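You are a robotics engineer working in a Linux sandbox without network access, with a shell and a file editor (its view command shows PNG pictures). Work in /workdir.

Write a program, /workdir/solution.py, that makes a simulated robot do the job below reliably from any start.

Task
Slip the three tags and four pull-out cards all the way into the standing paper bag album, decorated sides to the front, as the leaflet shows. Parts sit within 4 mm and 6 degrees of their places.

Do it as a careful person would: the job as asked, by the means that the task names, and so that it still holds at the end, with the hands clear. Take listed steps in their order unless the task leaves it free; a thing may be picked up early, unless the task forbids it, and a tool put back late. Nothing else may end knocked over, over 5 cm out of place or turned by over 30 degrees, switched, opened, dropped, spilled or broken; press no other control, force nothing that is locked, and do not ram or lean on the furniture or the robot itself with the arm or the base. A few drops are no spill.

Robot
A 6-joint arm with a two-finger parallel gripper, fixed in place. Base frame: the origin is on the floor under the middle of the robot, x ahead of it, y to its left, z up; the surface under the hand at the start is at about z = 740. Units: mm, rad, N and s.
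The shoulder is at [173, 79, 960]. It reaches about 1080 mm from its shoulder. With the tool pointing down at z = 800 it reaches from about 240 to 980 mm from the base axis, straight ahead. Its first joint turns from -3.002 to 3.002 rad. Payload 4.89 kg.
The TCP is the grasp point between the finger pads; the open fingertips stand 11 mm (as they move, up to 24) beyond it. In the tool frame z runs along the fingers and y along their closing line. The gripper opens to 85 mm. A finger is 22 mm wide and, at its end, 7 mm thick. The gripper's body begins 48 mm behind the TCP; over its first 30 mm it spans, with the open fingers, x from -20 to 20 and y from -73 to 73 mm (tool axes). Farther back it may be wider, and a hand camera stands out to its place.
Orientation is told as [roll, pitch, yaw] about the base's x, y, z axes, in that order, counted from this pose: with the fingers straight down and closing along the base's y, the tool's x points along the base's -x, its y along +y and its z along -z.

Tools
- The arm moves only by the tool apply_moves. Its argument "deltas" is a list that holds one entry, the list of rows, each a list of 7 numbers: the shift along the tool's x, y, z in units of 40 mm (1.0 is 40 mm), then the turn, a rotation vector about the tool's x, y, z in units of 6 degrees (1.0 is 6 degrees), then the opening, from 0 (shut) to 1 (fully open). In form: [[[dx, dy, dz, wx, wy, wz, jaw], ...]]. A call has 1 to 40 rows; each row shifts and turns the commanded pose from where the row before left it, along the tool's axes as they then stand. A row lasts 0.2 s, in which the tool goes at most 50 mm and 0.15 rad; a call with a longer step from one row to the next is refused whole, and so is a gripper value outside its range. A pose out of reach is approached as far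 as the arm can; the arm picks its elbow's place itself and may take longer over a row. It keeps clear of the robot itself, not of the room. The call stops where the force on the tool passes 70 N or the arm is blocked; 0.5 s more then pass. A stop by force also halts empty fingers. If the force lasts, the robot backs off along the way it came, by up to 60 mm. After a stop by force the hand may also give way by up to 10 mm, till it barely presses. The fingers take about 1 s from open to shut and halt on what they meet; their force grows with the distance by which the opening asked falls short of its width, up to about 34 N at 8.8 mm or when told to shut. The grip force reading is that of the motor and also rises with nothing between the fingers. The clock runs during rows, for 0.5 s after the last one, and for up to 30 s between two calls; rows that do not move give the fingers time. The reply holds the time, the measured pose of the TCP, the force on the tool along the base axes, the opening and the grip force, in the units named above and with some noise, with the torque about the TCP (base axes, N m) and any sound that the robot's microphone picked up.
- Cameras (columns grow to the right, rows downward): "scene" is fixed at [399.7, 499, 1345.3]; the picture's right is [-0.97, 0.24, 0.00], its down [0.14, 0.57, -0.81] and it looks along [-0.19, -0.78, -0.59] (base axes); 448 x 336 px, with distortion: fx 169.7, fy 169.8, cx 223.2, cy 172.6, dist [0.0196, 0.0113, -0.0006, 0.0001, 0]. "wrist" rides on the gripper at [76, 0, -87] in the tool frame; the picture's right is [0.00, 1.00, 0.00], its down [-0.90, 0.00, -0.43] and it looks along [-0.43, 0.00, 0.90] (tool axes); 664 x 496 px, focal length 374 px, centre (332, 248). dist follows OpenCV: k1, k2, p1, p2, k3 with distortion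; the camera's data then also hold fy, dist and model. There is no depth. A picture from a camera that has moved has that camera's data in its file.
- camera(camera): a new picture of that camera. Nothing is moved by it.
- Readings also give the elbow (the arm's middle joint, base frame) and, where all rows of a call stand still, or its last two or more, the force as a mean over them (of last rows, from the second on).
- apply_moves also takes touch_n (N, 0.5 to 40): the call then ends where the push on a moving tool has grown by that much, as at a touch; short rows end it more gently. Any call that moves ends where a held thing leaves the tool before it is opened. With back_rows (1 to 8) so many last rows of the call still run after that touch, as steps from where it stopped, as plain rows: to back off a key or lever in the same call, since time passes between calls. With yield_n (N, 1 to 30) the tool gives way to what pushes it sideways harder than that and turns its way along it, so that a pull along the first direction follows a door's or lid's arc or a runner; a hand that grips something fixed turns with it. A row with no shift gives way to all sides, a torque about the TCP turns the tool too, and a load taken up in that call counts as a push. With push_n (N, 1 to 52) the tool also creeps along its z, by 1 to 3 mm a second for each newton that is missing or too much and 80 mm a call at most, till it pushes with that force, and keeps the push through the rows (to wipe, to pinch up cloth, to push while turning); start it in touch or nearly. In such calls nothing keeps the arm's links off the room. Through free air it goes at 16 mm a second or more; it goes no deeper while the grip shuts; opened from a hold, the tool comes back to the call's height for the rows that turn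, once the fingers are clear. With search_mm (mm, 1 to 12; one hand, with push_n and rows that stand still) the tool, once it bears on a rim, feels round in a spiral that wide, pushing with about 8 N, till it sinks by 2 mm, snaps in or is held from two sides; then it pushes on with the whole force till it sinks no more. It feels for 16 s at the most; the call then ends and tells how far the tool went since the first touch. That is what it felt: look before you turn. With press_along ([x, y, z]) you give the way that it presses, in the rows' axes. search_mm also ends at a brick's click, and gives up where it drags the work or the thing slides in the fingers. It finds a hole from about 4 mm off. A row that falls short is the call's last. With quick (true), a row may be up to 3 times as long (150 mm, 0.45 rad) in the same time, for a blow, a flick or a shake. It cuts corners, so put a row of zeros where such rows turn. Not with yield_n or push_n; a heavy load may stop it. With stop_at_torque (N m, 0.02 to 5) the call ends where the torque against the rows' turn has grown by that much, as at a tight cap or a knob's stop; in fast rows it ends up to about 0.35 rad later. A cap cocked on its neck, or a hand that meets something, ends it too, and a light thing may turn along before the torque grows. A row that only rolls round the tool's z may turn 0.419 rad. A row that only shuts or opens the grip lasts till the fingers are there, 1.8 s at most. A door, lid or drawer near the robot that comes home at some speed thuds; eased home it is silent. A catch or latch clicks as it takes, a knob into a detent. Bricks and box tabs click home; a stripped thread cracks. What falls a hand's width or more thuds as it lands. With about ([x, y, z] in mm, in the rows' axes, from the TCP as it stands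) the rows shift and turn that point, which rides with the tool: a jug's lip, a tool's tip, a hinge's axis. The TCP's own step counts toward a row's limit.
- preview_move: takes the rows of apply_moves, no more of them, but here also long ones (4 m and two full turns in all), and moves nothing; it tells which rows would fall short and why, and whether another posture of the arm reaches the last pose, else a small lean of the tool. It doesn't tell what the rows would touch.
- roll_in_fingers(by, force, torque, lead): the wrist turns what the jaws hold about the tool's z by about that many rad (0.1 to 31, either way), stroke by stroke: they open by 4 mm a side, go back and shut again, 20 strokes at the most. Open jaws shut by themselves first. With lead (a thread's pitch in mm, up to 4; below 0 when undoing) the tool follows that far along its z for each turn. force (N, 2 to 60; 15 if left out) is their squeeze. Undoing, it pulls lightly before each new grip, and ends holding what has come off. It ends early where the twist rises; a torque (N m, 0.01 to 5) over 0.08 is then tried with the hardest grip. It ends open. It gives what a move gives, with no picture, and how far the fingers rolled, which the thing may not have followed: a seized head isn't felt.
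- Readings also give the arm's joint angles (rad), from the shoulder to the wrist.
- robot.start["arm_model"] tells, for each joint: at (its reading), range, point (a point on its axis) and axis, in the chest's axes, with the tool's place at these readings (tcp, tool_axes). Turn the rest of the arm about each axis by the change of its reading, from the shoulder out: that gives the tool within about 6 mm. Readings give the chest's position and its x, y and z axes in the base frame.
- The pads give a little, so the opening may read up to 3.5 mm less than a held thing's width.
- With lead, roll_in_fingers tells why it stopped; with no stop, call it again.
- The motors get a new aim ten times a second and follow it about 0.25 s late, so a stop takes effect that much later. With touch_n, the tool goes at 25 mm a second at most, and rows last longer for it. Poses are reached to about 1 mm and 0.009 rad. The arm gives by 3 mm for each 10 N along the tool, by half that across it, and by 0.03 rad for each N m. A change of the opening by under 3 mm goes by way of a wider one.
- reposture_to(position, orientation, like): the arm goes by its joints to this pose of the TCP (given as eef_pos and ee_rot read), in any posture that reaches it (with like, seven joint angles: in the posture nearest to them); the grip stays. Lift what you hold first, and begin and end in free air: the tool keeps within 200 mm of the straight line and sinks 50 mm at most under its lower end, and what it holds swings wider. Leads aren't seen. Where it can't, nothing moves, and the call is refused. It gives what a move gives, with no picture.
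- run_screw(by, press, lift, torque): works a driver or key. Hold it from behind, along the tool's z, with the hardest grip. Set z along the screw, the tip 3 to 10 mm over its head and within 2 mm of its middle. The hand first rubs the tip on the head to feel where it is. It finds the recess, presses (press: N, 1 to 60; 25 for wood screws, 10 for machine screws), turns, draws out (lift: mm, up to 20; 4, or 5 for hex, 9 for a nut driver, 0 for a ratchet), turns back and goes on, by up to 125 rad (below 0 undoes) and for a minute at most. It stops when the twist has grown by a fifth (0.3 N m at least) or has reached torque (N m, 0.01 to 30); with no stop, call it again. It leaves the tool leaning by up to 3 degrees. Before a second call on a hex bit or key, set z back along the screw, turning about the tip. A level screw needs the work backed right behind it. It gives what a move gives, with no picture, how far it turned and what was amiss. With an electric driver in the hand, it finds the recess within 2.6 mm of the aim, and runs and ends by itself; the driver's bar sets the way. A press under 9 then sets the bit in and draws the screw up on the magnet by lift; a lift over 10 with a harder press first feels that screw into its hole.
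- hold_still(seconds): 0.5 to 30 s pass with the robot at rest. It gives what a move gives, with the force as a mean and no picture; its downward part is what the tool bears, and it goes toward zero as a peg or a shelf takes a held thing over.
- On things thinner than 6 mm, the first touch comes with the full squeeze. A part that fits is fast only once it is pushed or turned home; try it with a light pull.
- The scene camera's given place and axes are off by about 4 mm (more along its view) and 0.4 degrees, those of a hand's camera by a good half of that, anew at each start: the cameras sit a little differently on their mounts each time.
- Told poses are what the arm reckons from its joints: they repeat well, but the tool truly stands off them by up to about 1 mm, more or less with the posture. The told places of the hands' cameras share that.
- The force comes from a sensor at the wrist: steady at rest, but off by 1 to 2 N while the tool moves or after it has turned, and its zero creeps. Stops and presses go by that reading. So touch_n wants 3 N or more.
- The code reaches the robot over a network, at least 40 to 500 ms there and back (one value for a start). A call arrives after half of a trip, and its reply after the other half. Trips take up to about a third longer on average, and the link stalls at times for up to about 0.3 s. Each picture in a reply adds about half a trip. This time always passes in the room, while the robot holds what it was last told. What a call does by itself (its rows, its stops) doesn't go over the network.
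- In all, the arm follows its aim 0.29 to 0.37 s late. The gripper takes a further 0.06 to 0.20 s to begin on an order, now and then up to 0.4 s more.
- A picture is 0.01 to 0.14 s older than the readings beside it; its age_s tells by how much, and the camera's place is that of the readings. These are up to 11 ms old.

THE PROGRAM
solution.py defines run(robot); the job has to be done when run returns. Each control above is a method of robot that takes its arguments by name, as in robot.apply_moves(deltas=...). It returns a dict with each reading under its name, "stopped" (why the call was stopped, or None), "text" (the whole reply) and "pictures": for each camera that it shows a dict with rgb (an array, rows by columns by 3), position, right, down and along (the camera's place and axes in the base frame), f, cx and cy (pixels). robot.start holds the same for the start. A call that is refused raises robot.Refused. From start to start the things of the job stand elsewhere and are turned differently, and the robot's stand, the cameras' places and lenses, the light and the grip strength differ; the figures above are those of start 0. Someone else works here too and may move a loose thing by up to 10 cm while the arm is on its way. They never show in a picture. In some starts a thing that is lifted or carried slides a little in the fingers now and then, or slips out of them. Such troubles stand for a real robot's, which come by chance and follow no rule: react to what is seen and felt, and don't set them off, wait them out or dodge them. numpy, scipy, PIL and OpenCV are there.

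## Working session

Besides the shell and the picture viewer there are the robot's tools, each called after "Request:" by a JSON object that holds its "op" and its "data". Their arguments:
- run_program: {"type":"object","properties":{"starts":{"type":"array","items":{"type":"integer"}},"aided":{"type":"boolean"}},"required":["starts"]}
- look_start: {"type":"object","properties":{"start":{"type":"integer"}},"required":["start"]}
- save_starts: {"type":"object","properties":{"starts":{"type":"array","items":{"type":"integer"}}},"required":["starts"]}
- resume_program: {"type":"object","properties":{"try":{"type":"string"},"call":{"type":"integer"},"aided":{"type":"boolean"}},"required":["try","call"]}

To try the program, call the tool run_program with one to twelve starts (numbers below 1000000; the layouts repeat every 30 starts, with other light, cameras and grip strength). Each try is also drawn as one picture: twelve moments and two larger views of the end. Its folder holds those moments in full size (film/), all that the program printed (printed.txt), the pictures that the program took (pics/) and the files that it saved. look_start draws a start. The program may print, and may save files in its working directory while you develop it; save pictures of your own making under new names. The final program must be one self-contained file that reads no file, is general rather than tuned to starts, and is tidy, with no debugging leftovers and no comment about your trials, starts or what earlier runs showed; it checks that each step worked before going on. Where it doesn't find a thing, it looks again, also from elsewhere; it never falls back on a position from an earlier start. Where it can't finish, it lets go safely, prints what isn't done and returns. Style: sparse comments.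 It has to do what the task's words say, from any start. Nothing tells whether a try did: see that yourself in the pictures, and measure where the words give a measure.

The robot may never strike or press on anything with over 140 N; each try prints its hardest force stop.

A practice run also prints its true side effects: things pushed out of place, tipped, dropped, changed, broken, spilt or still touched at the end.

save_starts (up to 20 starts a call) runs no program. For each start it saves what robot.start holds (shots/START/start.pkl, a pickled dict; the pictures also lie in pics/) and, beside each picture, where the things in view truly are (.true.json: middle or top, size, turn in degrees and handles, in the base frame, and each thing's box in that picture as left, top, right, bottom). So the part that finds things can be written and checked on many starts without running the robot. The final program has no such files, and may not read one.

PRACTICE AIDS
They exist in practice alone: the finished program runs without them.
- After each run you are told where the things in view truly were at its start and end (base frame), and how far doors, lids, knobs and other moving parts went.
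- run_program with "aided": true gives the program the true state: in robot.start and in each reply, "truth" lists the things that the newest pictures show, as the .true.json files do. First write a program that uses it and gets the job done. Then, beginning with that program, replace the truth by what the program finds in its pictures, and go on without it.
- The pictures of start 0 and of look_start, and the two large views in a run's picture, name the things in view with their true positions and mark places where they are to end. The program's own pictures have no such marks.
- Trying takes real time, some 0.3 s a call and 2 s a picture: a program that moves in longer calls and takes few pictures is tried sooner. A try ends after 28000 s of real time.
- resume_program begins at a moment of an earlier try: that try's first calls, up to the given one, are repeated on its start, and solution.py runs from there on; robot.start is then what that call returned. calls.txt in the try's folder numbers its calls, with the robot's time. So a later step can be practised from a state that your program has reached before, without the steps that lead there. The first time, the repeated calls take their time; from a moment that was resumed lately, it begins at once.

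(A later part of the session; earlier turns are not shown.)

View /tmp/m.png

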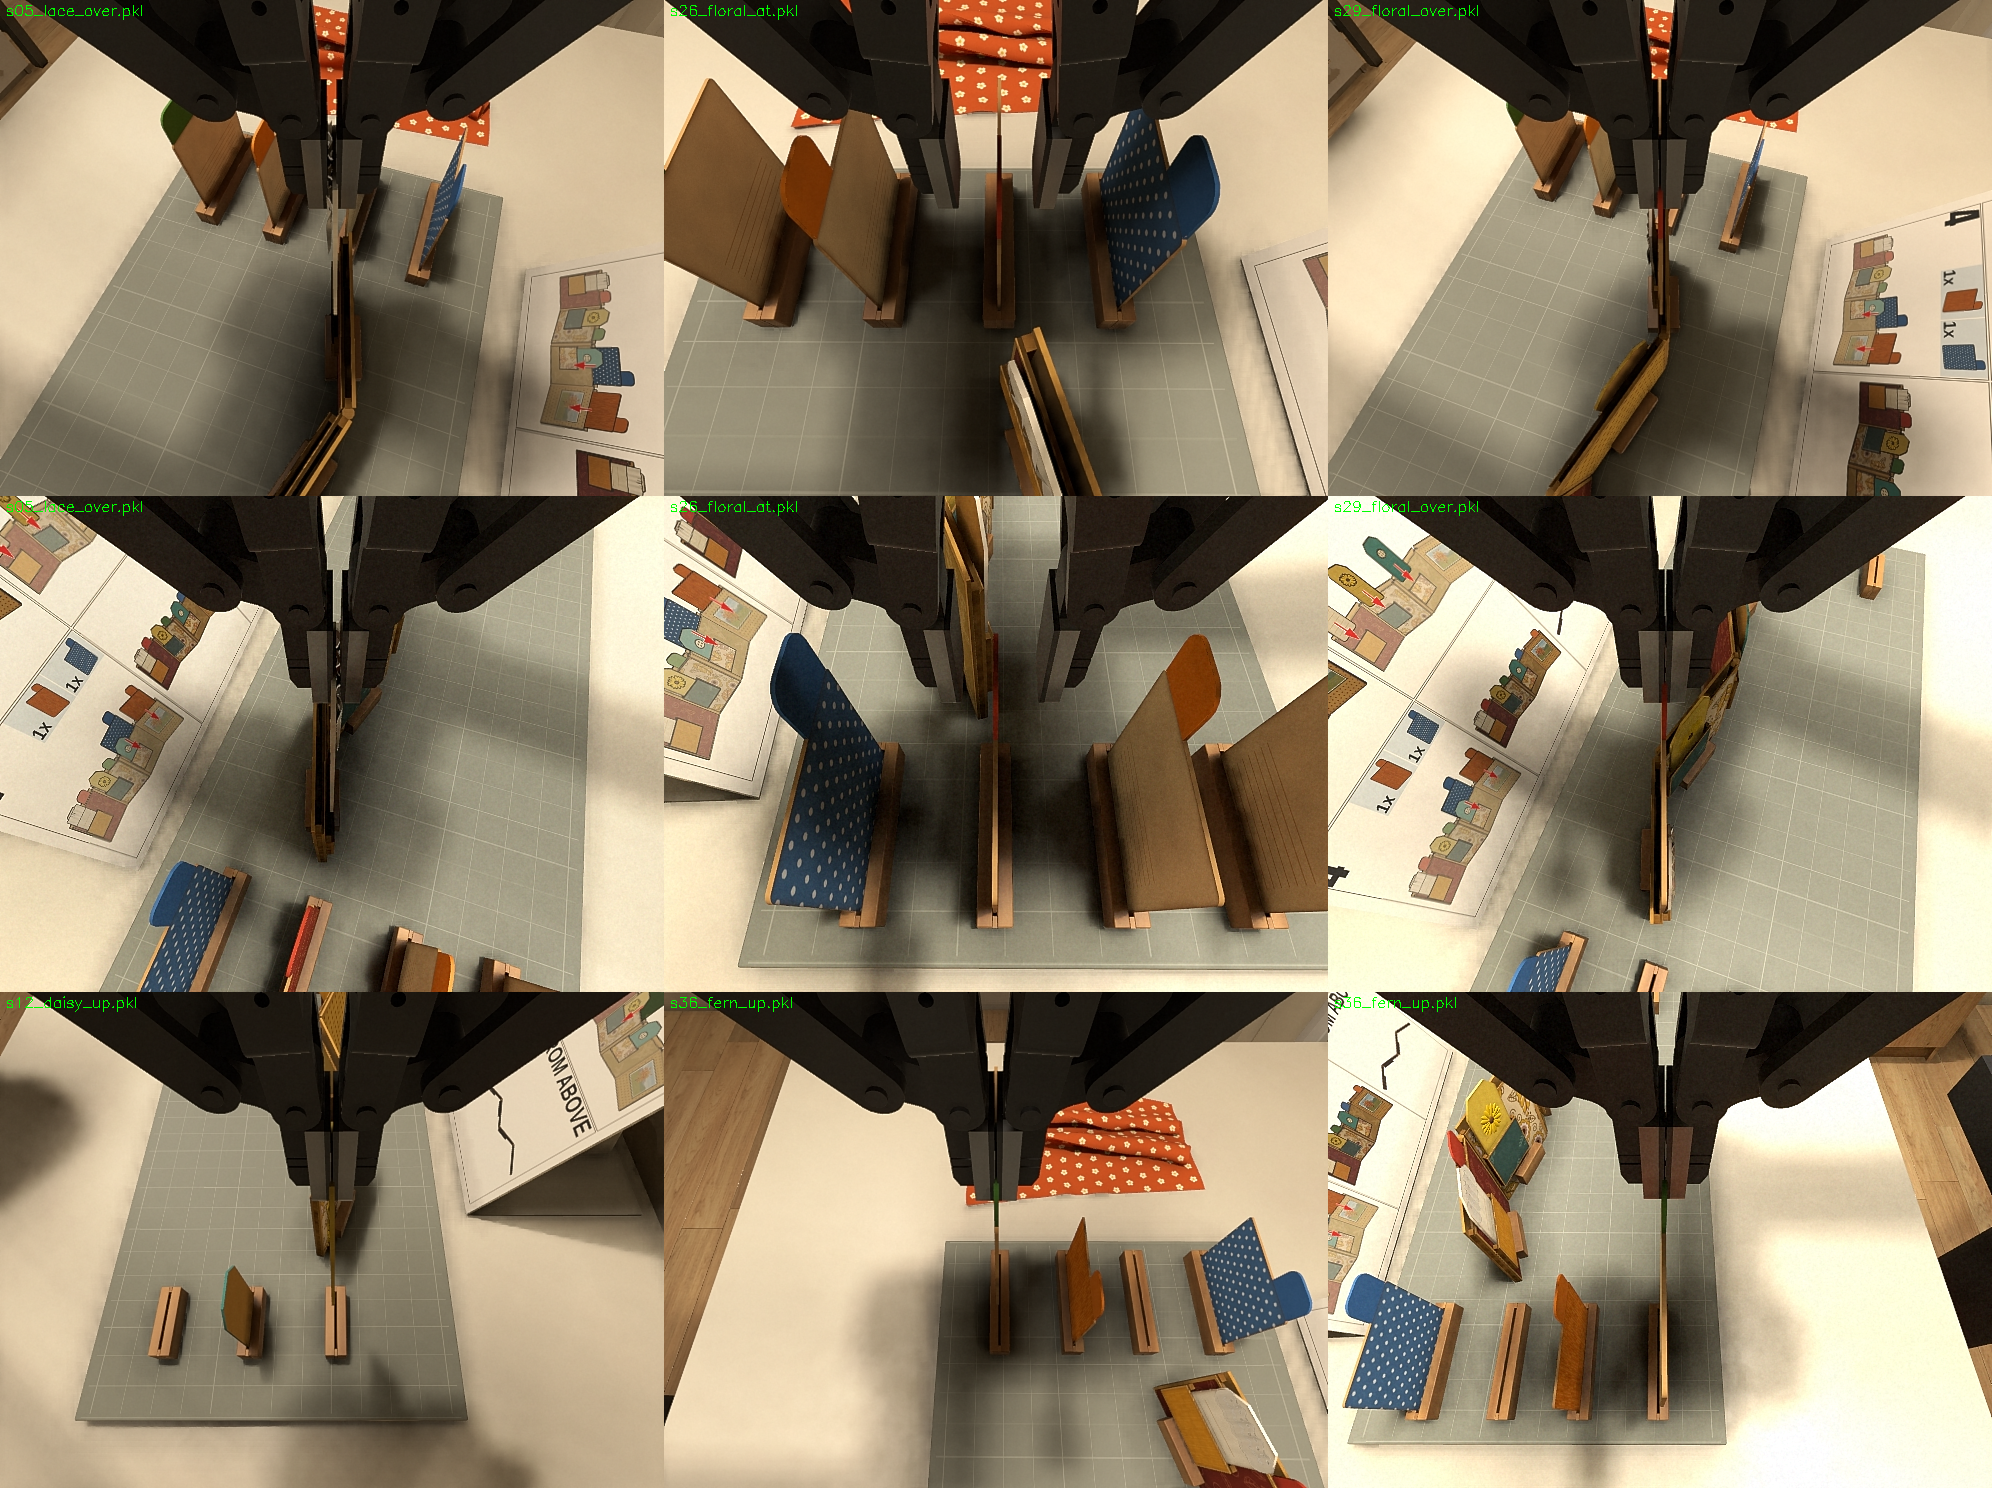

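```bash
mkdir -p /workdir/src; cd /workdir; cat > src/a_model.py <<'EOF'
"""Fills a zigzag paper bag album with three tags and four pull-out cards.

Frames are 4x4 matrices in mm. The board, its stands, the pages and the parts
all have x to the right, y to the back and z up, as seen from the front.
"""
from collections import namedtuple

import cv2
import numpy as np
from scipy.ndimage import gaussian_filter1d
from scipy.optimize import least_squares, linear_sum_assignment
from scipy.spatial.transform import Rotation


def frame(x=0.0, y=0.0, z=0.0, rx=0.0, ry=0.0, rz=0.0):
    """A shift in mm and a rotation vector in degrees."""
    T = np.eye(4)
    T[:3, :3] = Rotation.from_rotvec([rx, ry, rz], degrees=True).as_matrix()
    T[:3, 3] = x, y, z
    return T


def apply(T, points):
    return np.asarray(points, float) @ T[:3, :3].T + T[:3, 3]


def difference(A, B):
    """Distance in mm and angle in degrees between two frames."""
    turn = Rotation.from_matrix(A[:3, :3].T @ B[:3, :3]).magnitude()
    return np.linalg.norm(A[:3, 3] - B[:3, 3]), np.degrees(turn)


def lattice(*axes):
    return np.stack(np.meshgrid(*axes, indexing="ij"), -1).reshape(-1, len(axes)).astype(float)


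inv = np.linalg.inv

# The board: a cutting mat with an inch grid, seven slotted stands and the album.
MAT_HEIGHT = 758.0
MAT_HALF = np.array([345.0, 165.0])
PITCH = 25.4
GRID = (PITCH * np.arange(-12.5, 13), PITCH * np.arange(-6, 7))
STAND_HEIGHT = 20.0
ALBUM = frame(y=55)
PAGES = [frame(x=99.53 * (i - 1.5), rz=18 * (-1) ** i) for i in range(4)]
PAGE_HALF, PAGE_HEIGHT, PAGE_FACE = 50.0, 116.0, 3.6
THICKNESS = 1.6

Kind = namedtuple("Kind", "outline half height grip_x stands slot rim floor")
TAG = Kind(
    outline=[(-23.2, 0), (-23.2, 90), (-13, 104), (13, 104), (23.2, 90), (23.2, 0)],
    half=23.2, height=104.0, grip_x=0.0,
    stands=[frame(265, y) for y in (-95, -20, 55)],
    slot=frame(-19, -5.35), rim=76.0, floor=32.0)
CARD = Kind(
    outline=[(-43.3, 0), (-43.3, 104), (11, 104), (11, 121), (13.6, 127.2), (20, 130),
             (33.5, 130), (39.9, 127.2), (42.5, 121), (43.3, 102), (43.3, 0)],
    half=43.3, height=130.0, grip_x=26.5,
    stands=[frame(-275, y) for y in (-105, -37, 31, 99)],
    slot=frame(), rim=110.0, floor=4.0)

EOF
cat > src/b_board.py <<'EOF'

def sample(image, pixels):
    """Bilinear values at pixels of any shape; zero outside the picture."""
    flat = pixels.reshape(-1, 2).astype(np.float32)
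    padded = np.resize(flat, (len(flat) // 1024 + 1, 1024, 2))
    values = cv2.remap(image, padded, None, cv2.INTER_LINEAR)
    values = values.reshape(-1, *image.shape[2:])[:len(flat)]
    return values.reshape(pixels.shape[:-1] + image.shape[2:])


def blur(image, sigma):
    return cv2.GaussianBlur(image, (0, 0), sigma)


def peaks(rows):
    """Place (in fractional steps) and height of the highest inner value of each row."""
    i = np.arange(len(rows))
    k = 1 + np.argmax(rows[:, 1:-1], axis=1)
    a, b, c = rows[i, k - 1], rows[i, k], rows[i, k + 1]
    return k + np.clip(0.5 * (a - c) / np.minimum(a - 2 * b + c, -1e-9), -1, 1), b


class View:
    """A wrist picture; told is the camera's frame as the arm reckons it."""

    def __init__(self, picture, mount):
        self.rgb = np.asarray(picture["rgb"], np.float32)
        self.log = np.log(blur(self.rgb, 0.7) + 8)
        u, _, vt = np.linalg.svd(np.column_stack([picture[k] for k in ("right", "down", "along")]))
        self.told = frame(*picture["position"])
        self.told[:3, :3] = u @ vt
        self.mount = mount
        self.f = picture["f"]
        self.centre = np.array([picture["cx"], picture["cy"]]) - 0.5

    @property
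    def pose(self):
        return self.told @ self.mount

    def project(self, T, points):
        q = apply(inv(self.pose) @ T, points)
        return q[..., :2] / np.maximum(q[..., 2:], 1.0) * self.f + self.centre

    def on_plane(self, T, pixels):
        """Where the pixels' rays meet the plane z = 0 of a frame."""
        C = inv(T) @ self.pose
        rays = np.c_[(pixels - self.centre) / self.f, np.ones(len(pixels))] @ C[:3, :3].T
        return C[:2, 3] - rays[:, :2] * C[2, 3] / rays[:, 2:]

    def inside(self, pixels):
        return np.all((pixels > 2) & (pixels < np.array(self.rgb.shape[1::-1]) - 3), axis=-1)

    def classes(self):
        """Masks of the coloured and of the plain pixels; the black fingers are neither."""
        log = blur(self.log, 1.0)
        light = log.mean(axis=2)
        tint = log - light[..., None]
        pale = (light > np.median(light)) & (np.linalg.norm(tint, axis=2) < 0.35)
        cast = np.median(tint[pale], axis=0) if pale.any() else 0
        chroma = np.linalg.norm(tint - cast, axis=2)
        return (chroma > 0.28) & (light > 3.3), (chroma < 0.16) & (light > 4.1)


def grid_marks(view, board, reach, lines=GRID):
    """Finds the grid line along each cell side, up to reach mm from where it is expected.

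    Rows hold the pixel, the axis across the line, the line's place and pixels per mm.
    """
    step, flank = 0.25, 14
    across = step * np.arange(-int(reach / step) - flank, int(reach / step) + flank + 1)
    light = view.log.mean(axis=2)
    plain = view.classes()[1].astype(np.float32)
    marks = []
    for axis in (0, 1):
        normal, tangent = np.eye(3)[axis], np.eye(3)[1 - axis]
        sides = lattice(lines[axis], lines[1 - axis][:-1] + PITCH / 2) @ [normal, tangent]
        sides = sides[view.inside(view.project(board, sides))]
        patch = across[:, None, None] * normal + np.linspace(-9, 9, 16)[:, None] * tangent
        pixels = view.project(board, sides[:, None, None] + patch)
        if not len(sides):
            continue
        clear = sample(plain, pixels).mean(axis=(1, 2)) > 0.97
        sides, pixels = sides[clear], pixels[clear]
        if not len(sides):
            continue
        profile = sample(light, pixels).mean(axis=2)
        ridge = -16 * gaussian_filter1d(profile - profile.mean(axis=1, keepdims=True), 4, order=2)
        place, height = peaks(ridge[:, flank:-flank])
        i, k = np.arange(len(sides)), np.round(place).astype(int) + flank
        rise = np.sort([profile[i, k] - profile[i, k + s] for s in (-12, 12)], axis=0)
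        good = (height > 0.005) & (rise[0] > 0.2 * rise[1]) & (rise[0] > 0.005) & (rise[1] < 0.35)
        a, b = pixels[:, -1, 8] - pixels[:, 0, 8], pixels[:, 0, -1] - pixels[:, 0, 0]
        scale = np.abs(a[:, 0] * b[:, 1] - a[:, 1] * b[:, 0]) / np.linalg.norm(b, axis=1)
        found = view.project(board, sides + (across[flank] + step * place)[:, None] * normal)
        rows = np.c_[found, np.full(len(sides), axis), sides[:, axis], scale / np.ptp(across)]
        marks.append(rows[good & (rows[:, 4] > 0.45)])
    return np.concatenate(marks) if marks else np.zeros((0, 5))


def grid_errors(view, board, marks):
    """How far the marks lie from their lines, in units of their uncertainty."""
    places = view.on_plane(board, marks[:, :2])[np.arange(len(marks)), marks[:, 2].astype(int)]
    return (places - marks[:, 3]) / np.hypot(0.2, 0.2 / marks[:, 4])


def track_board(view, board, spread=(3, 3, 0.5, 0.03, 0.03, 0.3), reaches=(4, 2)):
    """Refines the board's frame from its grid; None if the grid is not where it should be."""
    spread, change = np.array(spread), np.zeros(6)
    for reach in reaches:
        marks = grid_marks(view, board @ frame(*change * spread), reach)
        if len(marks) < 16:
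            return None
        fit = least_squares(
            lambda c: np.r_[grid_errors(view, board @ frame(*c * spread), marks), c],
            change, loss="soft_l1")
        change = fit.x
    close = np.abs(fit.fun[:-6]) < 2
    if close.mean() < 0.65 or min(np.sum(close & (marks[:, 2] == axis)) for axis in (0, 1)) < 6:
        return None
    return board @ frame(*change * spread)


def calibrate(views, board):
    """Fits the camera's place on its mount together with the board's frame."""
    spread = np.array([4, 4, 6, 0.4, 0.4, 0.4, 10, 10, 10, 0.3, 0.3, 2])
    change = np.zeros(12)

    def settle(c):
        for view in views:
            view.mount = frame(*(c * spread)[:6])
        return board @ frame(*(c * spread)[6:])

    def errors(c):
        T = settle(c)
        return np.concatenate([grid_errors(v, T, m) for v, m in zip(views, marks)] + [c])

    for count, reach in [(n + 1, 10) for n in range(len(views))] + [(len(views), 4), (len(views), 2)]:
        T = settle(change)
        marks = [grid_marks(view, T, reach) for view in views[:count]]
        change = least_squares(errors, change, loss="soft_l1").x
    close = np.abs(errors(change)[:-12]) < 2
    if len(close) < 150 or close.mean() < 0.65:
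        return None
    return settle(change), views[0].mount


def grid_frame(view):
    """A frame on a crossing of the mat's grid, found from the grid's spectrum."""
    step, size = 1.5, 2048
    level = frame(z=MAT_HEIGHT)
    eye = view.pose[:3, 3]
    middle = view.on_plane(level, view.centre[None] - [0, 60])[0]
    span = step * np.arange(-300, 300)
    ground = (lattice(span, span, [0]) + [*middle, 0]).reshape(600, 600, 3)
    pixels = view.project(level, ground)
    plain = cv2.erode(view.classes()[1].astype(np.float32), np.ones((7, 7)), borderValue=0)
    light = sample(view.log.mean(axis=2), pixels)
    ridge = np.clip(light - blur(light, 2), -0.03, 0.03) * sample(plain, pixels)
    spectrum = np.abs(np.fft.fftshift(np.fft.fft2(ridge, (size, size)))).astype(np.float32).T
    angle, pitch = lattice(np.radians(np.arange(-45, 45, 0.1)), PITCH * np.arange(0.9, 1.1, 0.002)).T
    power = [sum(sample(spectrum, size / 2 + (n * size * step / pitch)[:, None]
                        * np.c_[np.cos(angle + a), np.sin(angle + a)]) for n in (1, 2, 3, 4))
             for a in (0, np.pi / 2)]
    best = np.argmax(power[0] * power[1])
    turned = frame(*middle, MAT_HEIGHT, rz=np.degrees(angle[best]))
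    phase = apply(inv(turned), ground)[..., :2] / pitch[best] % 1
    folded = [np.histogram(phase[..., a], 50, (0, 1), weights=ridge)[0] for a in (0, 1)]
    offset = (np.argmax(gaussian_filter1d(folded, 2, mode="wrap"), axis=1) + 0.5) / 50 * pitch[best]
    crossing = eye + (apply(turned, [*offset, 0]) - eye) * PITCH / pitch[best]
    return frame(*crossing, rz=np.degrees(angle[best]))


def search_board(view):
    """The board's likeliest frame in one picture and the share of its furniture seen there."""
    crossing = grid_frame(view)
    lines = PITCH * np.arange(-18, 19)
    marks = grid_marks(view, crossing, 8, (lines, lines))
    places = view.on_plane(crossing, marks[:, :2])
    places = places[np.abs(places[np.arange(len(marks)), marks[:, 2].astype(int)] - marks[:, 3]) < 1.5]
    company = np.sum(np.linalg.norm(places[:, None] - places, axis=2) < 1.2 * PITCH, axis=1)
    places = places[company >= 6]
    if len(places) < 10:
        return None, 0.0
    places = apply(crossing, np.c_[places, np.zeros(len(places))])
    coloured, plain = view.classes()
    vote = coloured.astype(np.float32) - plain
    furniture = [apply(ALBUM @ page, lattice(np.linspace(-45, 45, 7), [0], [8, 40, 75, 108]))
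                 for page in PAGES]
    furniture += [apply(stand, lattice(np.linspace(-kind.half, kind.half, 7), [-4, 4], [14]))
                  for kind in (TAG, CARD) for stand in kind.stands]
    furniture = np.concatenate(furniture)
    shifts = PITCH * lattice(np.arange(-24.5, 25), np.arange(-18, 19), [0])
    best = (-np.inf, None)
    for quarter in range(4):
        T = crossing @ frame(rz=90 * quarter)
        score = sample(vote, view.project(T, shifts[:, None] + furniture)).sum(axis=1)
        beyond = np.abs(apply(inv(T), places)[:, :2] - shifts[:, None, :2]) > MAT_HALF
        score -= 4 * beyond.any(axis=2).sum(axis=1)
        if score.max() > best[0]:
            best = (score.max(), T @ frame(*shifts[np.argmax(score)]))
    return best[1], best[0] / len(furniture)

EOF
cat > dev/t_search.py <<'EOF'
import sys,pickle,json,time
exec(open('src/a_model.py').read()+open('src/b_board.py').read())
np.set_printoptions(suppress=True,precision=2,linewidth=200)
for s in range(34):
    d=pickle.load(open(f'shots/{s}/start.pkl','rb'))
    T={t['name'].split()[0]:t for c in ['scene','wrist'] for t in json.load(open(f'shots/{s}/pics/000_{c}.true.json'))['things']}
    B=np.array(T['floral']['centre'])-[31,275,65]
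    t=time.time(); v=View(d['pictures']['wrist'],np.eye(4)); b,sc=search_board(v)
    if b is None: print(s,'none'); continue
    b2=track_board(v,b,(5,5,5,.5,.5,1),(6,3))
    print(s,b[:3,3]-B,round(np.degrees(np.arctan2(b[1,0],b[0,0])),1),round(sc,2),None if b2 is None else (b2[:3,3]-B,len(grid_marks(v,b2,2))),round(time.time()-t,1))
EOF
python3 dev/t_search.py
```

```text
0 [ 1.36 -0.02  0.96] -89.7 0.59 (array([ 1.21, -0.05,  1.62]), 264) 1.6
1 [-3.42 -1.13  4.95] -89.9 0.52 (array([-2.78, -1.73,  4.27]), 189) 1.3
2 [ 0.91 -0.63  2.58] -90.0 0.58 (array([ 1.12, -0.36,  2.09]), 277) 1.2
3 [-0.85  1.42  6.54] -90.0 0.61 (array([-0.83,  1.8 ,  5.21]), 257) 1.1
4 [ 4.35 -3.67 -1.91] -90.0 0.32 (array([ 3.65, -4.12, -1.07]), 199) 1.1
5 [ 3.08 -0.54  1.75] -90.2 0.64 (array([ 2.94, -0.7 ,  1.95]), 282) 1.2
6 [ 1.77  4.65 -3.56] -89.8 0.31 (array([ 0.63,  3.62, -0.93]), 202) 1.1
7 [-0.82 -0.77  3.81] -89.8 0.72 (array([-0.91, -0.63,  3.68]), 319) 1.2
8 [0.27 1.02 7.16] -90.0 0.7 (array([0.82, 0.55, 5.89]), 271) 1.2
9 [-0.22 -0.23 -0.92] -90.0 0.66 (array([-0.61, -0.64, -0.16]), 246) 1.4
10 [2.85 2.15 0.  ] -90.0 0.59 (array([ 3.54,  2.63, -1.1 ]), 157) 1.3
11 [-2.74  0.77  2.61] -90.2 0.73 (array([-2.61,  1.03,  0.97]), 265) 1.6
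12 [ 5.98 -1.3  -9.53] -90.0 0.54 (array([  6.14,  -0.96, -10.01]), 258) 1.6
13 [-3.22  0.04  4.27] -90.1 0.64 (array([-2.6 ,  0.48,  3.61]), 262) 1.4
14 [  4.07 201.42  -2.65] -90.2 0.47 (array([  3.39, 202.88,  -0.62]), 109) 1.5
15 [-1.7  -3.65  2.35] -90.1 0.4 (array([-1.9 , -3.44,  2.33]), 209) 1.6
16 [-7.41 -1.38  8.05] -90.2 0.63 (array([-6.95, -1.59,  6.96]), 190) 1.4
17 [1.99 1.91 1.61] -89.8 0.66 (array([2.18, 1.38, 0.55]), 179) 1.5
18 [0.64 0.86 0.  ] -89.8 0.31 (array([-0.48,  2.31,  1.79]), 66) 1.3
19 none
20 [-2.91 -1.87 -1.74] -90.0 0.56 (array([-3.  , -1.62, -2.36]), 229) 1.5
21 [-0.73  5.3  -3.51] -90.2 0.6 (array([-0.51,  5.12, -4.2 ]), 229) 1.5
22 [-3.85  4.15  1.66] -89.7 0.29 (array([-5.39,  3.09,  3.54]), 136) 1.5
23 [ 0.14  1.77 -3.13] -89.8 0.18 (array([-0.92,  0.51, -1.04]), 156) 1.4
24 [-2.08 -1.41  4.47] -90.2 0.64 (array([-1.37, -1.  ,  3.02]), 286) 1.5
25 [-2.85 -1.52  5.73] -90.0 0.67 (array([-2.71, -1.08,  5.34]), 260) 1.5
26 [-1.06 -0.33 -0.77] -90.0 0.53 (array([-1.3 , -0.61, -0.59]), 190) 1.3
27 [0.29 0.66 3.54] -90.3 0.45 (array([0.43, 1.06, 1.98]), 265) 1.6
28 [-3.71 -0.93  7.26] -90.2 0.45 (array([-3.62, -0.42,  6.62]), 273) 1.5
29 [ 2.78  0.05 -6.11] -90.1 0.8 (array([ 3.1 ,  0.17, -5.86]), 249) 1.5
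30 [-1.79  1.13  3.79] -89.7 0.44 (array([-1.45,  0.75,  3.67]), 189) 1.5
31 [-1.91  3.02  2.47] -90.4 0.79 (array([-1.97,  2.97,  2.03]), 296) 1.6
32 [2.76 1.89 0.  ] -90.2 0.29 (array([1.75, 1.32, 1.52]), 168) 1.6
33 [-2.67 -1.13  2.53] -90.0 0.64 (array([-2.46, -0.42,  0.64]), 258) 1.7
```

```bash
cd /workdir && ls -la . src dev runs && cat src/a_model.py && cat src/b_board.py
```

```text
.:
total 40
drwxr-xr-x  8 agent agent 4096 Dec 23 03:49 .
drwxr-xr-x 22 root  root  4096 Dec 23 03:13 ..
drwxr-xr-x  2 agent agent 4096 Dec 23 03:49 dev
drwxr-xr-x  2 agent agent 4096 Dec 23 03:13 pics
drwxr-xr-x 20 agent agent 4096 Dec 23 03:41 runs
drwxr-xr-x 36 agent agent 4096 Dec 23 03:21 shots
-rw-r--r--  1 agent agent 5024 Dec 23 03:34 solution.py
drwxr-xr-x  2 agent agent 4096 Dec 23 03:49 src
drwxr-xr-x  3 agent agent 4096 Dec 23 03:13 start0

dev:
total 252
drwxr-xr-x 2 agent agent   4096 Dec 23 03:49 .
drwxr-xr-x 8 agent agent   4096 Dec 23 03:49 ..
-rw-r--r-- 1 agent agent   2194 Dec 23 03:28 base.py
-rw-r--r-- 1 agent agent   2534 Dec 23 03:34 geo.py
-rw-r--r-- 1 agent agent   3285 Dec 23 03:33 gridcal.py
-rw-r--r-- 1 agent agent 220955 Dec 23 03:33 gridobs.pkl
-rw-r--r-- 1 agent agent    836 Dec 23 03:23 mont.py
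-rw-r--r-- 1 agent agent   4764 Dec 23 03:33 mounts.pkl
-rw-r--r-- 1 agent agent    746 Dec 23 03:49 t_search.py

runs:
total 80
drwxr-xr-x 20 agent agent 4096 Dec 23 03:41 .
drwxr-xr-x  8 agent agent 4096 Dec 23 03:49 ..
drwxr-xr-x  3 agent agent 4096 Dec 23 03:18 002_start1
drwxr-xr-x  4 agent agent 4096 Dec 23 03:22 004_start3
drwxr-xr-x  4 agent agent 4096 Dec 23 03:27 005_start29
drwxr-xr-x  4 agent agent 4096 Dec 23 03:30 006_start29
drwxr-xr-x  4 agent agent 4096 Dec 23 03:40 007_start29
drwxr-xr-x  4 agent agent 4096 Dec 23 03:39 007_start3
drwxr-xr-x  4 agent agent 4096 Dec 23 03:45 008_start0
drwxr-xr-x  4 agent agent 4096 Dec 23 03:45 008_start1
drwxr-xr-x  4 agent agent 4096 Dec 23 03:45 008_start10
drwxr-xr-x  4 agent agent 4096 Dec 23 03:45 008_start11
drwxr-xr-x  4 agent agent 4096 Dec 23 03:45 008_start18
drwxr-xr-x  4 agent agent 4096 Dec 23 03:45 008_start2
drwxr-xr-x  4 agent agent 4096 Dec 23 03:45 008_start4
drwxr-xr-x  4 agent agent 4096 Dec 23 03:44 008_start5
drwxr-xr-x  4 agent agent 4096 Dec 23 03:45 008_start6
drwxr-xr-x  4 agent agent 4096 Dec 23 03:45 008_start7
drwxr-xr-x  4 agent agent 4096 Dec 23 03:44 008_start8
drwxr-xr-x  4 agent agent 4096 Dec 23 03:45 008_start9

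src:
total 24
drwxr-xr-x 2 agent agent 4096 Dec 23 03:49 .
drwxr-xr-x 8 agent agent 4096 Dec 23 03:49 ..
-rw-r--r-- 1 agent agent 2184 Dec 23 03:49 a_model.py
-rw-r--r-- 1 agent agent 9631 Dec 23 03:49 b_board.py
"""Fills a zigzag paper bag album with three tags and four pull-out cards.

Frames are 4x4 matrices in mm. The board, its stands, the pages and the parts
all have x to the right, y to the back and z up, as seen from the front.
"""
from collections import namedtuple

import cv2
import numpy as np
from scipy.ndimage import gaussian_filter1d
from scipy.optimize import least_squares, linear_sum_assignment
from scipy.spatial.transform import Rotation


def frame(x=0.0, y=0.0, z=0.0, rx=0.0, ry=0.0, rz=0.0):
    """A shift in mm and a rotation vector in degrees."""
    T = np.eye(4)
    T[:3, :3] = Rotation.from_rotvec([rx, ry, rz], degrees=True).as_matrix()
    T[:3, 3] = x, y, z
    return T


def apply(T, points):
    return np.asarray(points, float) @ T[:3, :3].T + T[:3, 3]


def difference(A, B):
    """Distance in mm and angle in degrees between two frames."""
    turn = Rotation.from_matrix(A[:3, :3].T @ B[:3, :3]).magnitude()
    return np.linalg.norm(A[:3, 3] - B[:3, 3]), np.degrees(turn)


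def lattice(*axes):
    return np.stack(np.meshgrid(*axes, indexing="ij"), -1).reshape(-1, len(axes)).astype(float)


inv = np.linalg.inv

# The board: a cutting mat with an inch grid, seven slotted stands and the album.
MAT_HEIGHT = 758.0
MAT_HALF = np.array([345.0, 165.0])
PITCH = 25.4
GRID = (PITCH * np.arange(-12.5, 13), PITCH * np.arange(-6, 7))
STAND_HEIGHT = 20.0
ALBUM = frame(y=55)
PAGES = [frame(x=99.53 * (i - 1.5), rz=18 * (-1) ** i) for i in range(4)]
PAGE_HALF, PAGE_HEIGHT, PAGE_FACE = 50.0, 116.0, 3.6
THICKNESS = 1.6

Kind = namedtuple("Kind", "outline half height grip_x stands slot rim floor")
TAG = Kind(
    outline=[(-23.2, 0), (-23.2, 90), (-13, 104), (13, 104), (23.2, 90), (23.2, 0)],
    half=23.2, height=104.0, grip_x=0.0,
    stands=[frame(265, y) for y in (-95, -20, 55)],
    slot=frame(-19, -5.35), rim=76.0, floor=32.0)
CARD = Kind(
    outline=[(-43.3, 0), (-43.3, 104), (11, 104), (11, 121), (13.6, 127.2), (20, 130),
             (33.5, 130), (39.9, 127.2), (42.5, 121), (43.3, 102), (43.3, 0)],
    half=43.3, height=130.0, grip_x=26.5,
    stands=[frame(-275, y) for y in (-105, -37, 31, 99)],
    slot=frame(), rim=110.0, floor=4.0)


def sample(image, pixels):
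    """Bilinear values at pixels of any shape; zero outside the picture."""
    flat = pixels.reshape(-1, 2).astype(np.float32)
    padded = np.resize(flat, (len(flat) // 1024 + 1, 1024, 2))
    values = cv2.remap(image, padded, None, cv2.INTER_LINEAR)
    values = values.reshape(-1, *image.shape[2:])[:len(flat)]
    return values.reshape(pixels.shape[:-1] + image.shape[2:])


def blur(image, sigma):
    return cv2.GaussianBlur(image, (0, 0), sigma)


def peaks(rows):
    """Place (in fractional steps) and height of the highest inner value of each row."""
    i = np.arange(len(rows))
    k = 1 + np.argmax(rows[:, 1:-1], axis=1)
    a, b, c = rows[i, k - 1], rows[i, k], rows[i, k + 1]
    return k + np.clip(0.5 * (a - c) / np.minimum(a - 2 * b + c, -1e-9), -1, 1), b


class View:
    """A wrist picture; told is the camera's frame as the arm reckons it."""

    def __init__(self, picture, mount):
        self.rgb = np.asarray(picture["rgb"], np.float32)
        self.log = np.log(blur(self.rgb, 0.7) + 8)
        u, _, vt = np.linalg.svd(np.column_stack([picture[k] for k in ("right", "down", "along")]))
        self.told = frame(*picture["position"])
        self.told[:3, :3] = u @ vt
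        self.mount = mount
        self.f = picture["f"]
        self.centre = np.array([picture["cx"], picture["cy"]]) - 0.5

    @property
    def pose(self):
        return self.told @ self.mount

    def project(self, T, points):
        q = apply(inv(self.pose) @ T, points)
        return q[..., :2] / np.maximum(q[..., 2:], 1.0) * self.f + self.centre

    def on_plane(self, T, pixels):
        """Where the pixels' rays meet the plane z = 0 of a frame."""
        C = inv(T) @ self.pose
        rays = np.c_[(pixels - self.centre) / self.f, np.ones(len(pixels))] @ C[:3, :3].T
        return C[:2, 3] - rays[:, :2] * C[2, 3] / rays[:, 2:]

    def inside(self, pixels):
        return np.all((pixels > 2) & (pixels < np.array(self.rgb.shape[1::-1]) - 3), axis=-1)

    def classes(self):
        """Masks of the coloured and of the plain pixels; the black fingers are neither."""
        log = blur(self.log, 1.0)
        light = log.mean(axis=2)
        tint = log - light[..., None]
        pale = (light > np.median(light)) & (np.linalg.norm(tint, axis=2) < 0.35)
        cast = np.median(tint[pale], axis=0) if pale.any() else 0
        chroma = np.linalg.norm(tint - cast, axis=2)
        return (chroma > 0.28) & (light > 3.3), (chroma < 0.16) & (light > 4.1)


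def grid_marks(view, board, reach, lines=GRID):
    """Finds the grid line along each cell side, up to reach mm from where it is expected.

    Rows hold the pixel, the axis across the line, the line's place and pixels per mm.
    """
    step, flank = 0.25, 14
    across = step * np.arange(-int(reach / step) - flank, int(reach / step) + flank + 1)
    light = view.log.mean(axis=2)
    plain = view.classes()[1].astype(np.float32)
    marks = []
    for axis in (0, 1):
        normal, tangent = np.eye(3)[axis], np.eye(3)[1 - axis]
        sides = lattice(lines[axis], lines[1 - axis][:-1] + PITCH / 2) @ [normal, tangent]
        sides = sides[view.inside(view.project(board, sides))]
        patch = across[:, None, None] * normal + np.linspace(-9, 9, 16)[:, None] * tangent
        pixels = view.project(board, sides[:, None, None] + patch)
        if not len(sides):
            continue
        clear = sample(plain, pixels).mean(axis=(1, 2)) > 0.97
        sides, pixels = sides[clear], pixels[clear]
        if not len(sides):
            continue
        profile = sample(light, pixels).mean(axis=2)
        ridge = -16 * gaussian_filter1d(profile - profile.mean(axis=1, keepdims=True), 4, order=2)
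        place, height = peaks(ridge[:, flank:-flank])
        i, k = np.arange(len(sides)), np.round(place).astype(int) + flank
        rise = np.sort([profile[i, k] - profile[i, k + s] for s in (-12, 12)], axis=0)
        good = (height > 0.005) & (rise[0] > 0.2 * rise[1]) & (rise[0] > 0.005) & (rise[1] < 0.35)
        a, b = pixels[:, -1, 8] - pixels[:, 0, 8], pixels[:, 0, -1] - pixels[:, 0, 0]
        scale = np.abs(a[:, 0] * b[:, 1] - a[:, 1] * b[:, 0]) / np.linalg.norm(b, axis=1)
        found = view.project(board, sides + (across[flank] + step * place)[:, None] * normal)
        rows = np.c_[found, np.full(len(sides), axis), sides[:, axis], scale / np.ptp(across)]
        marks.append(rows[good & (rows[:, 4] > 0.45)])
    return np.concatenate(marks) if marks else np.zeros((0, 5))


def grid_errors(view, board, marks):
    """How far the marks lie from their lines, in units of their uncertainty."""
    places = view.on_plane(board, marks[:, :2])[np.arange(len(marks)), marks[:, 2].astype(int)]
    return (places - marks[:, 3]) / np.hypot(0.2, 0.2 / marks[:, 4])


def track_board(view, board, spread=(3, 3, 0.5, 0.03, 0.03, 0.3), reaches=(4, 2)):
    """Refines the board's frame from its grid; None if the grid is not where it should be."""
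    spread, change = np.array(spread), np.zeros(6)
    for reach in reaches:
        marks = grid_marks(view, board @ frame(*change * spread), reach)
        if len(marks) < 16:
            return None
        fit = least_squares(
            lambda c: np.r_[grid_errors(view, board @ frame(*c * spread), marks), c],
            change, loss="soft_l1")
        change = fit.x
    close = np.abs(fit.fun[:-6]) < 2
    if close.mean() < 0.65 or min(np.sum(close & (marks[:, 2] == axis)) for axis in (0, 1)) < 6:
        return None
    return board @ frame(*change * spread)


def calibrate(views, board):
    """Fits the camera's place on its mount together with the board's frame."""
    spread = np.array([4, 4, 6, 0.4, 0.4, 0.4, 10, 10, 10, 0.3, 0.3, 2])
    change = np.zeros(12)

    def settle(c):
        for view in views:
            view.mount = frame(*(c * spread)[:6])
        return board @ frame(*(c * spread)[6:])

    def errors(c):
        T = settle(c)
        return np.concatenate([grid_errors(v, T, m) for v, m in zip(views, marks)] + [c])

    for count, reach in [(n + 1, 10) for n in range(len(views))] + [(len(views), 4), (len(views), 2)]:
        T = settle(change)
        marks = [grid_marks(view, T, reach) for view in views[:count]]
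        change = least_squares(errors, change, loss="soft_l1").x
    close = np.abs(errors(change)[:-12]) < 2
    if len(close) < 150 or close.mean() < 0.65:
        return None
    return settle(change), views[0].mount


def grid_frame(view):
    """A frame on a crossing of the mat's grid, found from the grid's spectrum."""
    step, size = 1.5, 2048
    level = frame(z=MAT_HEIGHT)
    eye = view.pose[:3, 3]
    middle = view.on_plane(level, view.centre[None] - [0, 60])[0]
    span = step * np.arange(-300, 300)
    ground = (lattice(span, span, [0]) + [*middle, 0]).reshape(600, 600, 3)
    pixels = view.project(level, ground)
    plain = cv2.erode(view.classes()[1].astype(np.float32), np.ones((7, 7)), borderValue=0)
    light = sample(view.log.mean(axis=2), pixels)
    ridge = np.clip(light - blur(light, 2), -0.03, 0.03) * sample(plain, pixels)
    spectrum = np.abs(np.fft.fftshift(np.fft.fft2(ridge, (size, size)))).astype(np.float32).T
    angle, pitch = lattice(np.radians(np.arange(-45, 45, 0.1)), PITCH * np.arange(0.9, 1.1, 0.002)).T
    power = [sum(sample(spectrum, size / 2 + (n * size * step / pitch)[:, None]
                        * np.c_[np.cos(angle + a), np.sin(angle + a)]) for n in (1, 2, 3, 4))
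             for a in (0, np.pi / 2)]
    best = np.argmax(power[0] * power[1])
    turned = frame(*middle, MAT_HEIGHT, rz=np.degrees(angle[best]))
    phase = apply(inv(turned), ground)[..., :2] / pitch[best] % 1
    folded = [np.histogram(phase[..., a], 50, (0, 1), weights=ridge)[0] for a in (0, 1)]
    offset = (np.argmax(gaussian_filter1d(folded, 2, mode="wrap"), axis=1) + 0.5) / 50 * pitch[best]
    crossing = eye + (apply(turned, [*offset, 0]) - eye) * PITCH / pitch[best]
    return frame(*crossing, rz=np.degrees(angle[best]))


def search_board(view):
    """The board's likeliest frame in one picture and the share of its furniture seen there."""
    crossing = grid_frame(view)
    lines = PITCH * np.arange(-18, 19)
    marks = grid_marks(view, crossing, 8, (lines, lines))
    places = view.on_plane(crossing, marks[:, :2])
    places = places[np.abs(places[np.arange(len(marks)), marks[:, 2].astype(int)] - marks[:, 3]) < 1.5]
    company = np.sum(np.linalg.norm(places[:, None] - places, axis=2) < 1.2 * PITCH, axis=1)
    places = places[company >= 6]
    if len(places) < 10:
        return None, 0.0
    places = apply(crossing, np.c_[places, np.zeros(len(places))])
    coloured, plain = view.classes()
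    vote = coloured.astype(np.float32) - plain
    furniture = [apply(ALBUM @ page, lattice(np.linspace(-45, 45, 7), [0], [8, 40, 75, 108]))
                 for page in PAGES]
    furniture += [apply(stand, lattice(np.linspace(-kind.half, kind.half, 7), [-4, 4], [14]))
                  for kind in (TAG, CARD) for stand in kind.stands]
    furniture = np.concatenate(furniture)
    shifts = PITCH * lattice(np.arange(-24.5, 25), np.arange(-18, 19), [0])
    best = (-np.inf, None)
    for quarter in range(4):
        T = crossing @ frame(rz=90 * quarter)
        score = sample(vote, view.project(T, shifts[:, None] + furniture)).sum(axis=1)
        beyond = np.abs(apply(inv(T), places)[:, :2] - shifts[:, None, :2]) > MAT_HALF
        score -= 4 * beyond.any(axis=2).sum(axis=1)
        if score.max() > best[0]:
            best = (score.max(), T @ frame(*shifts[np.argmax(score)]))
    return best[1], best[0] / len(furniture)
```

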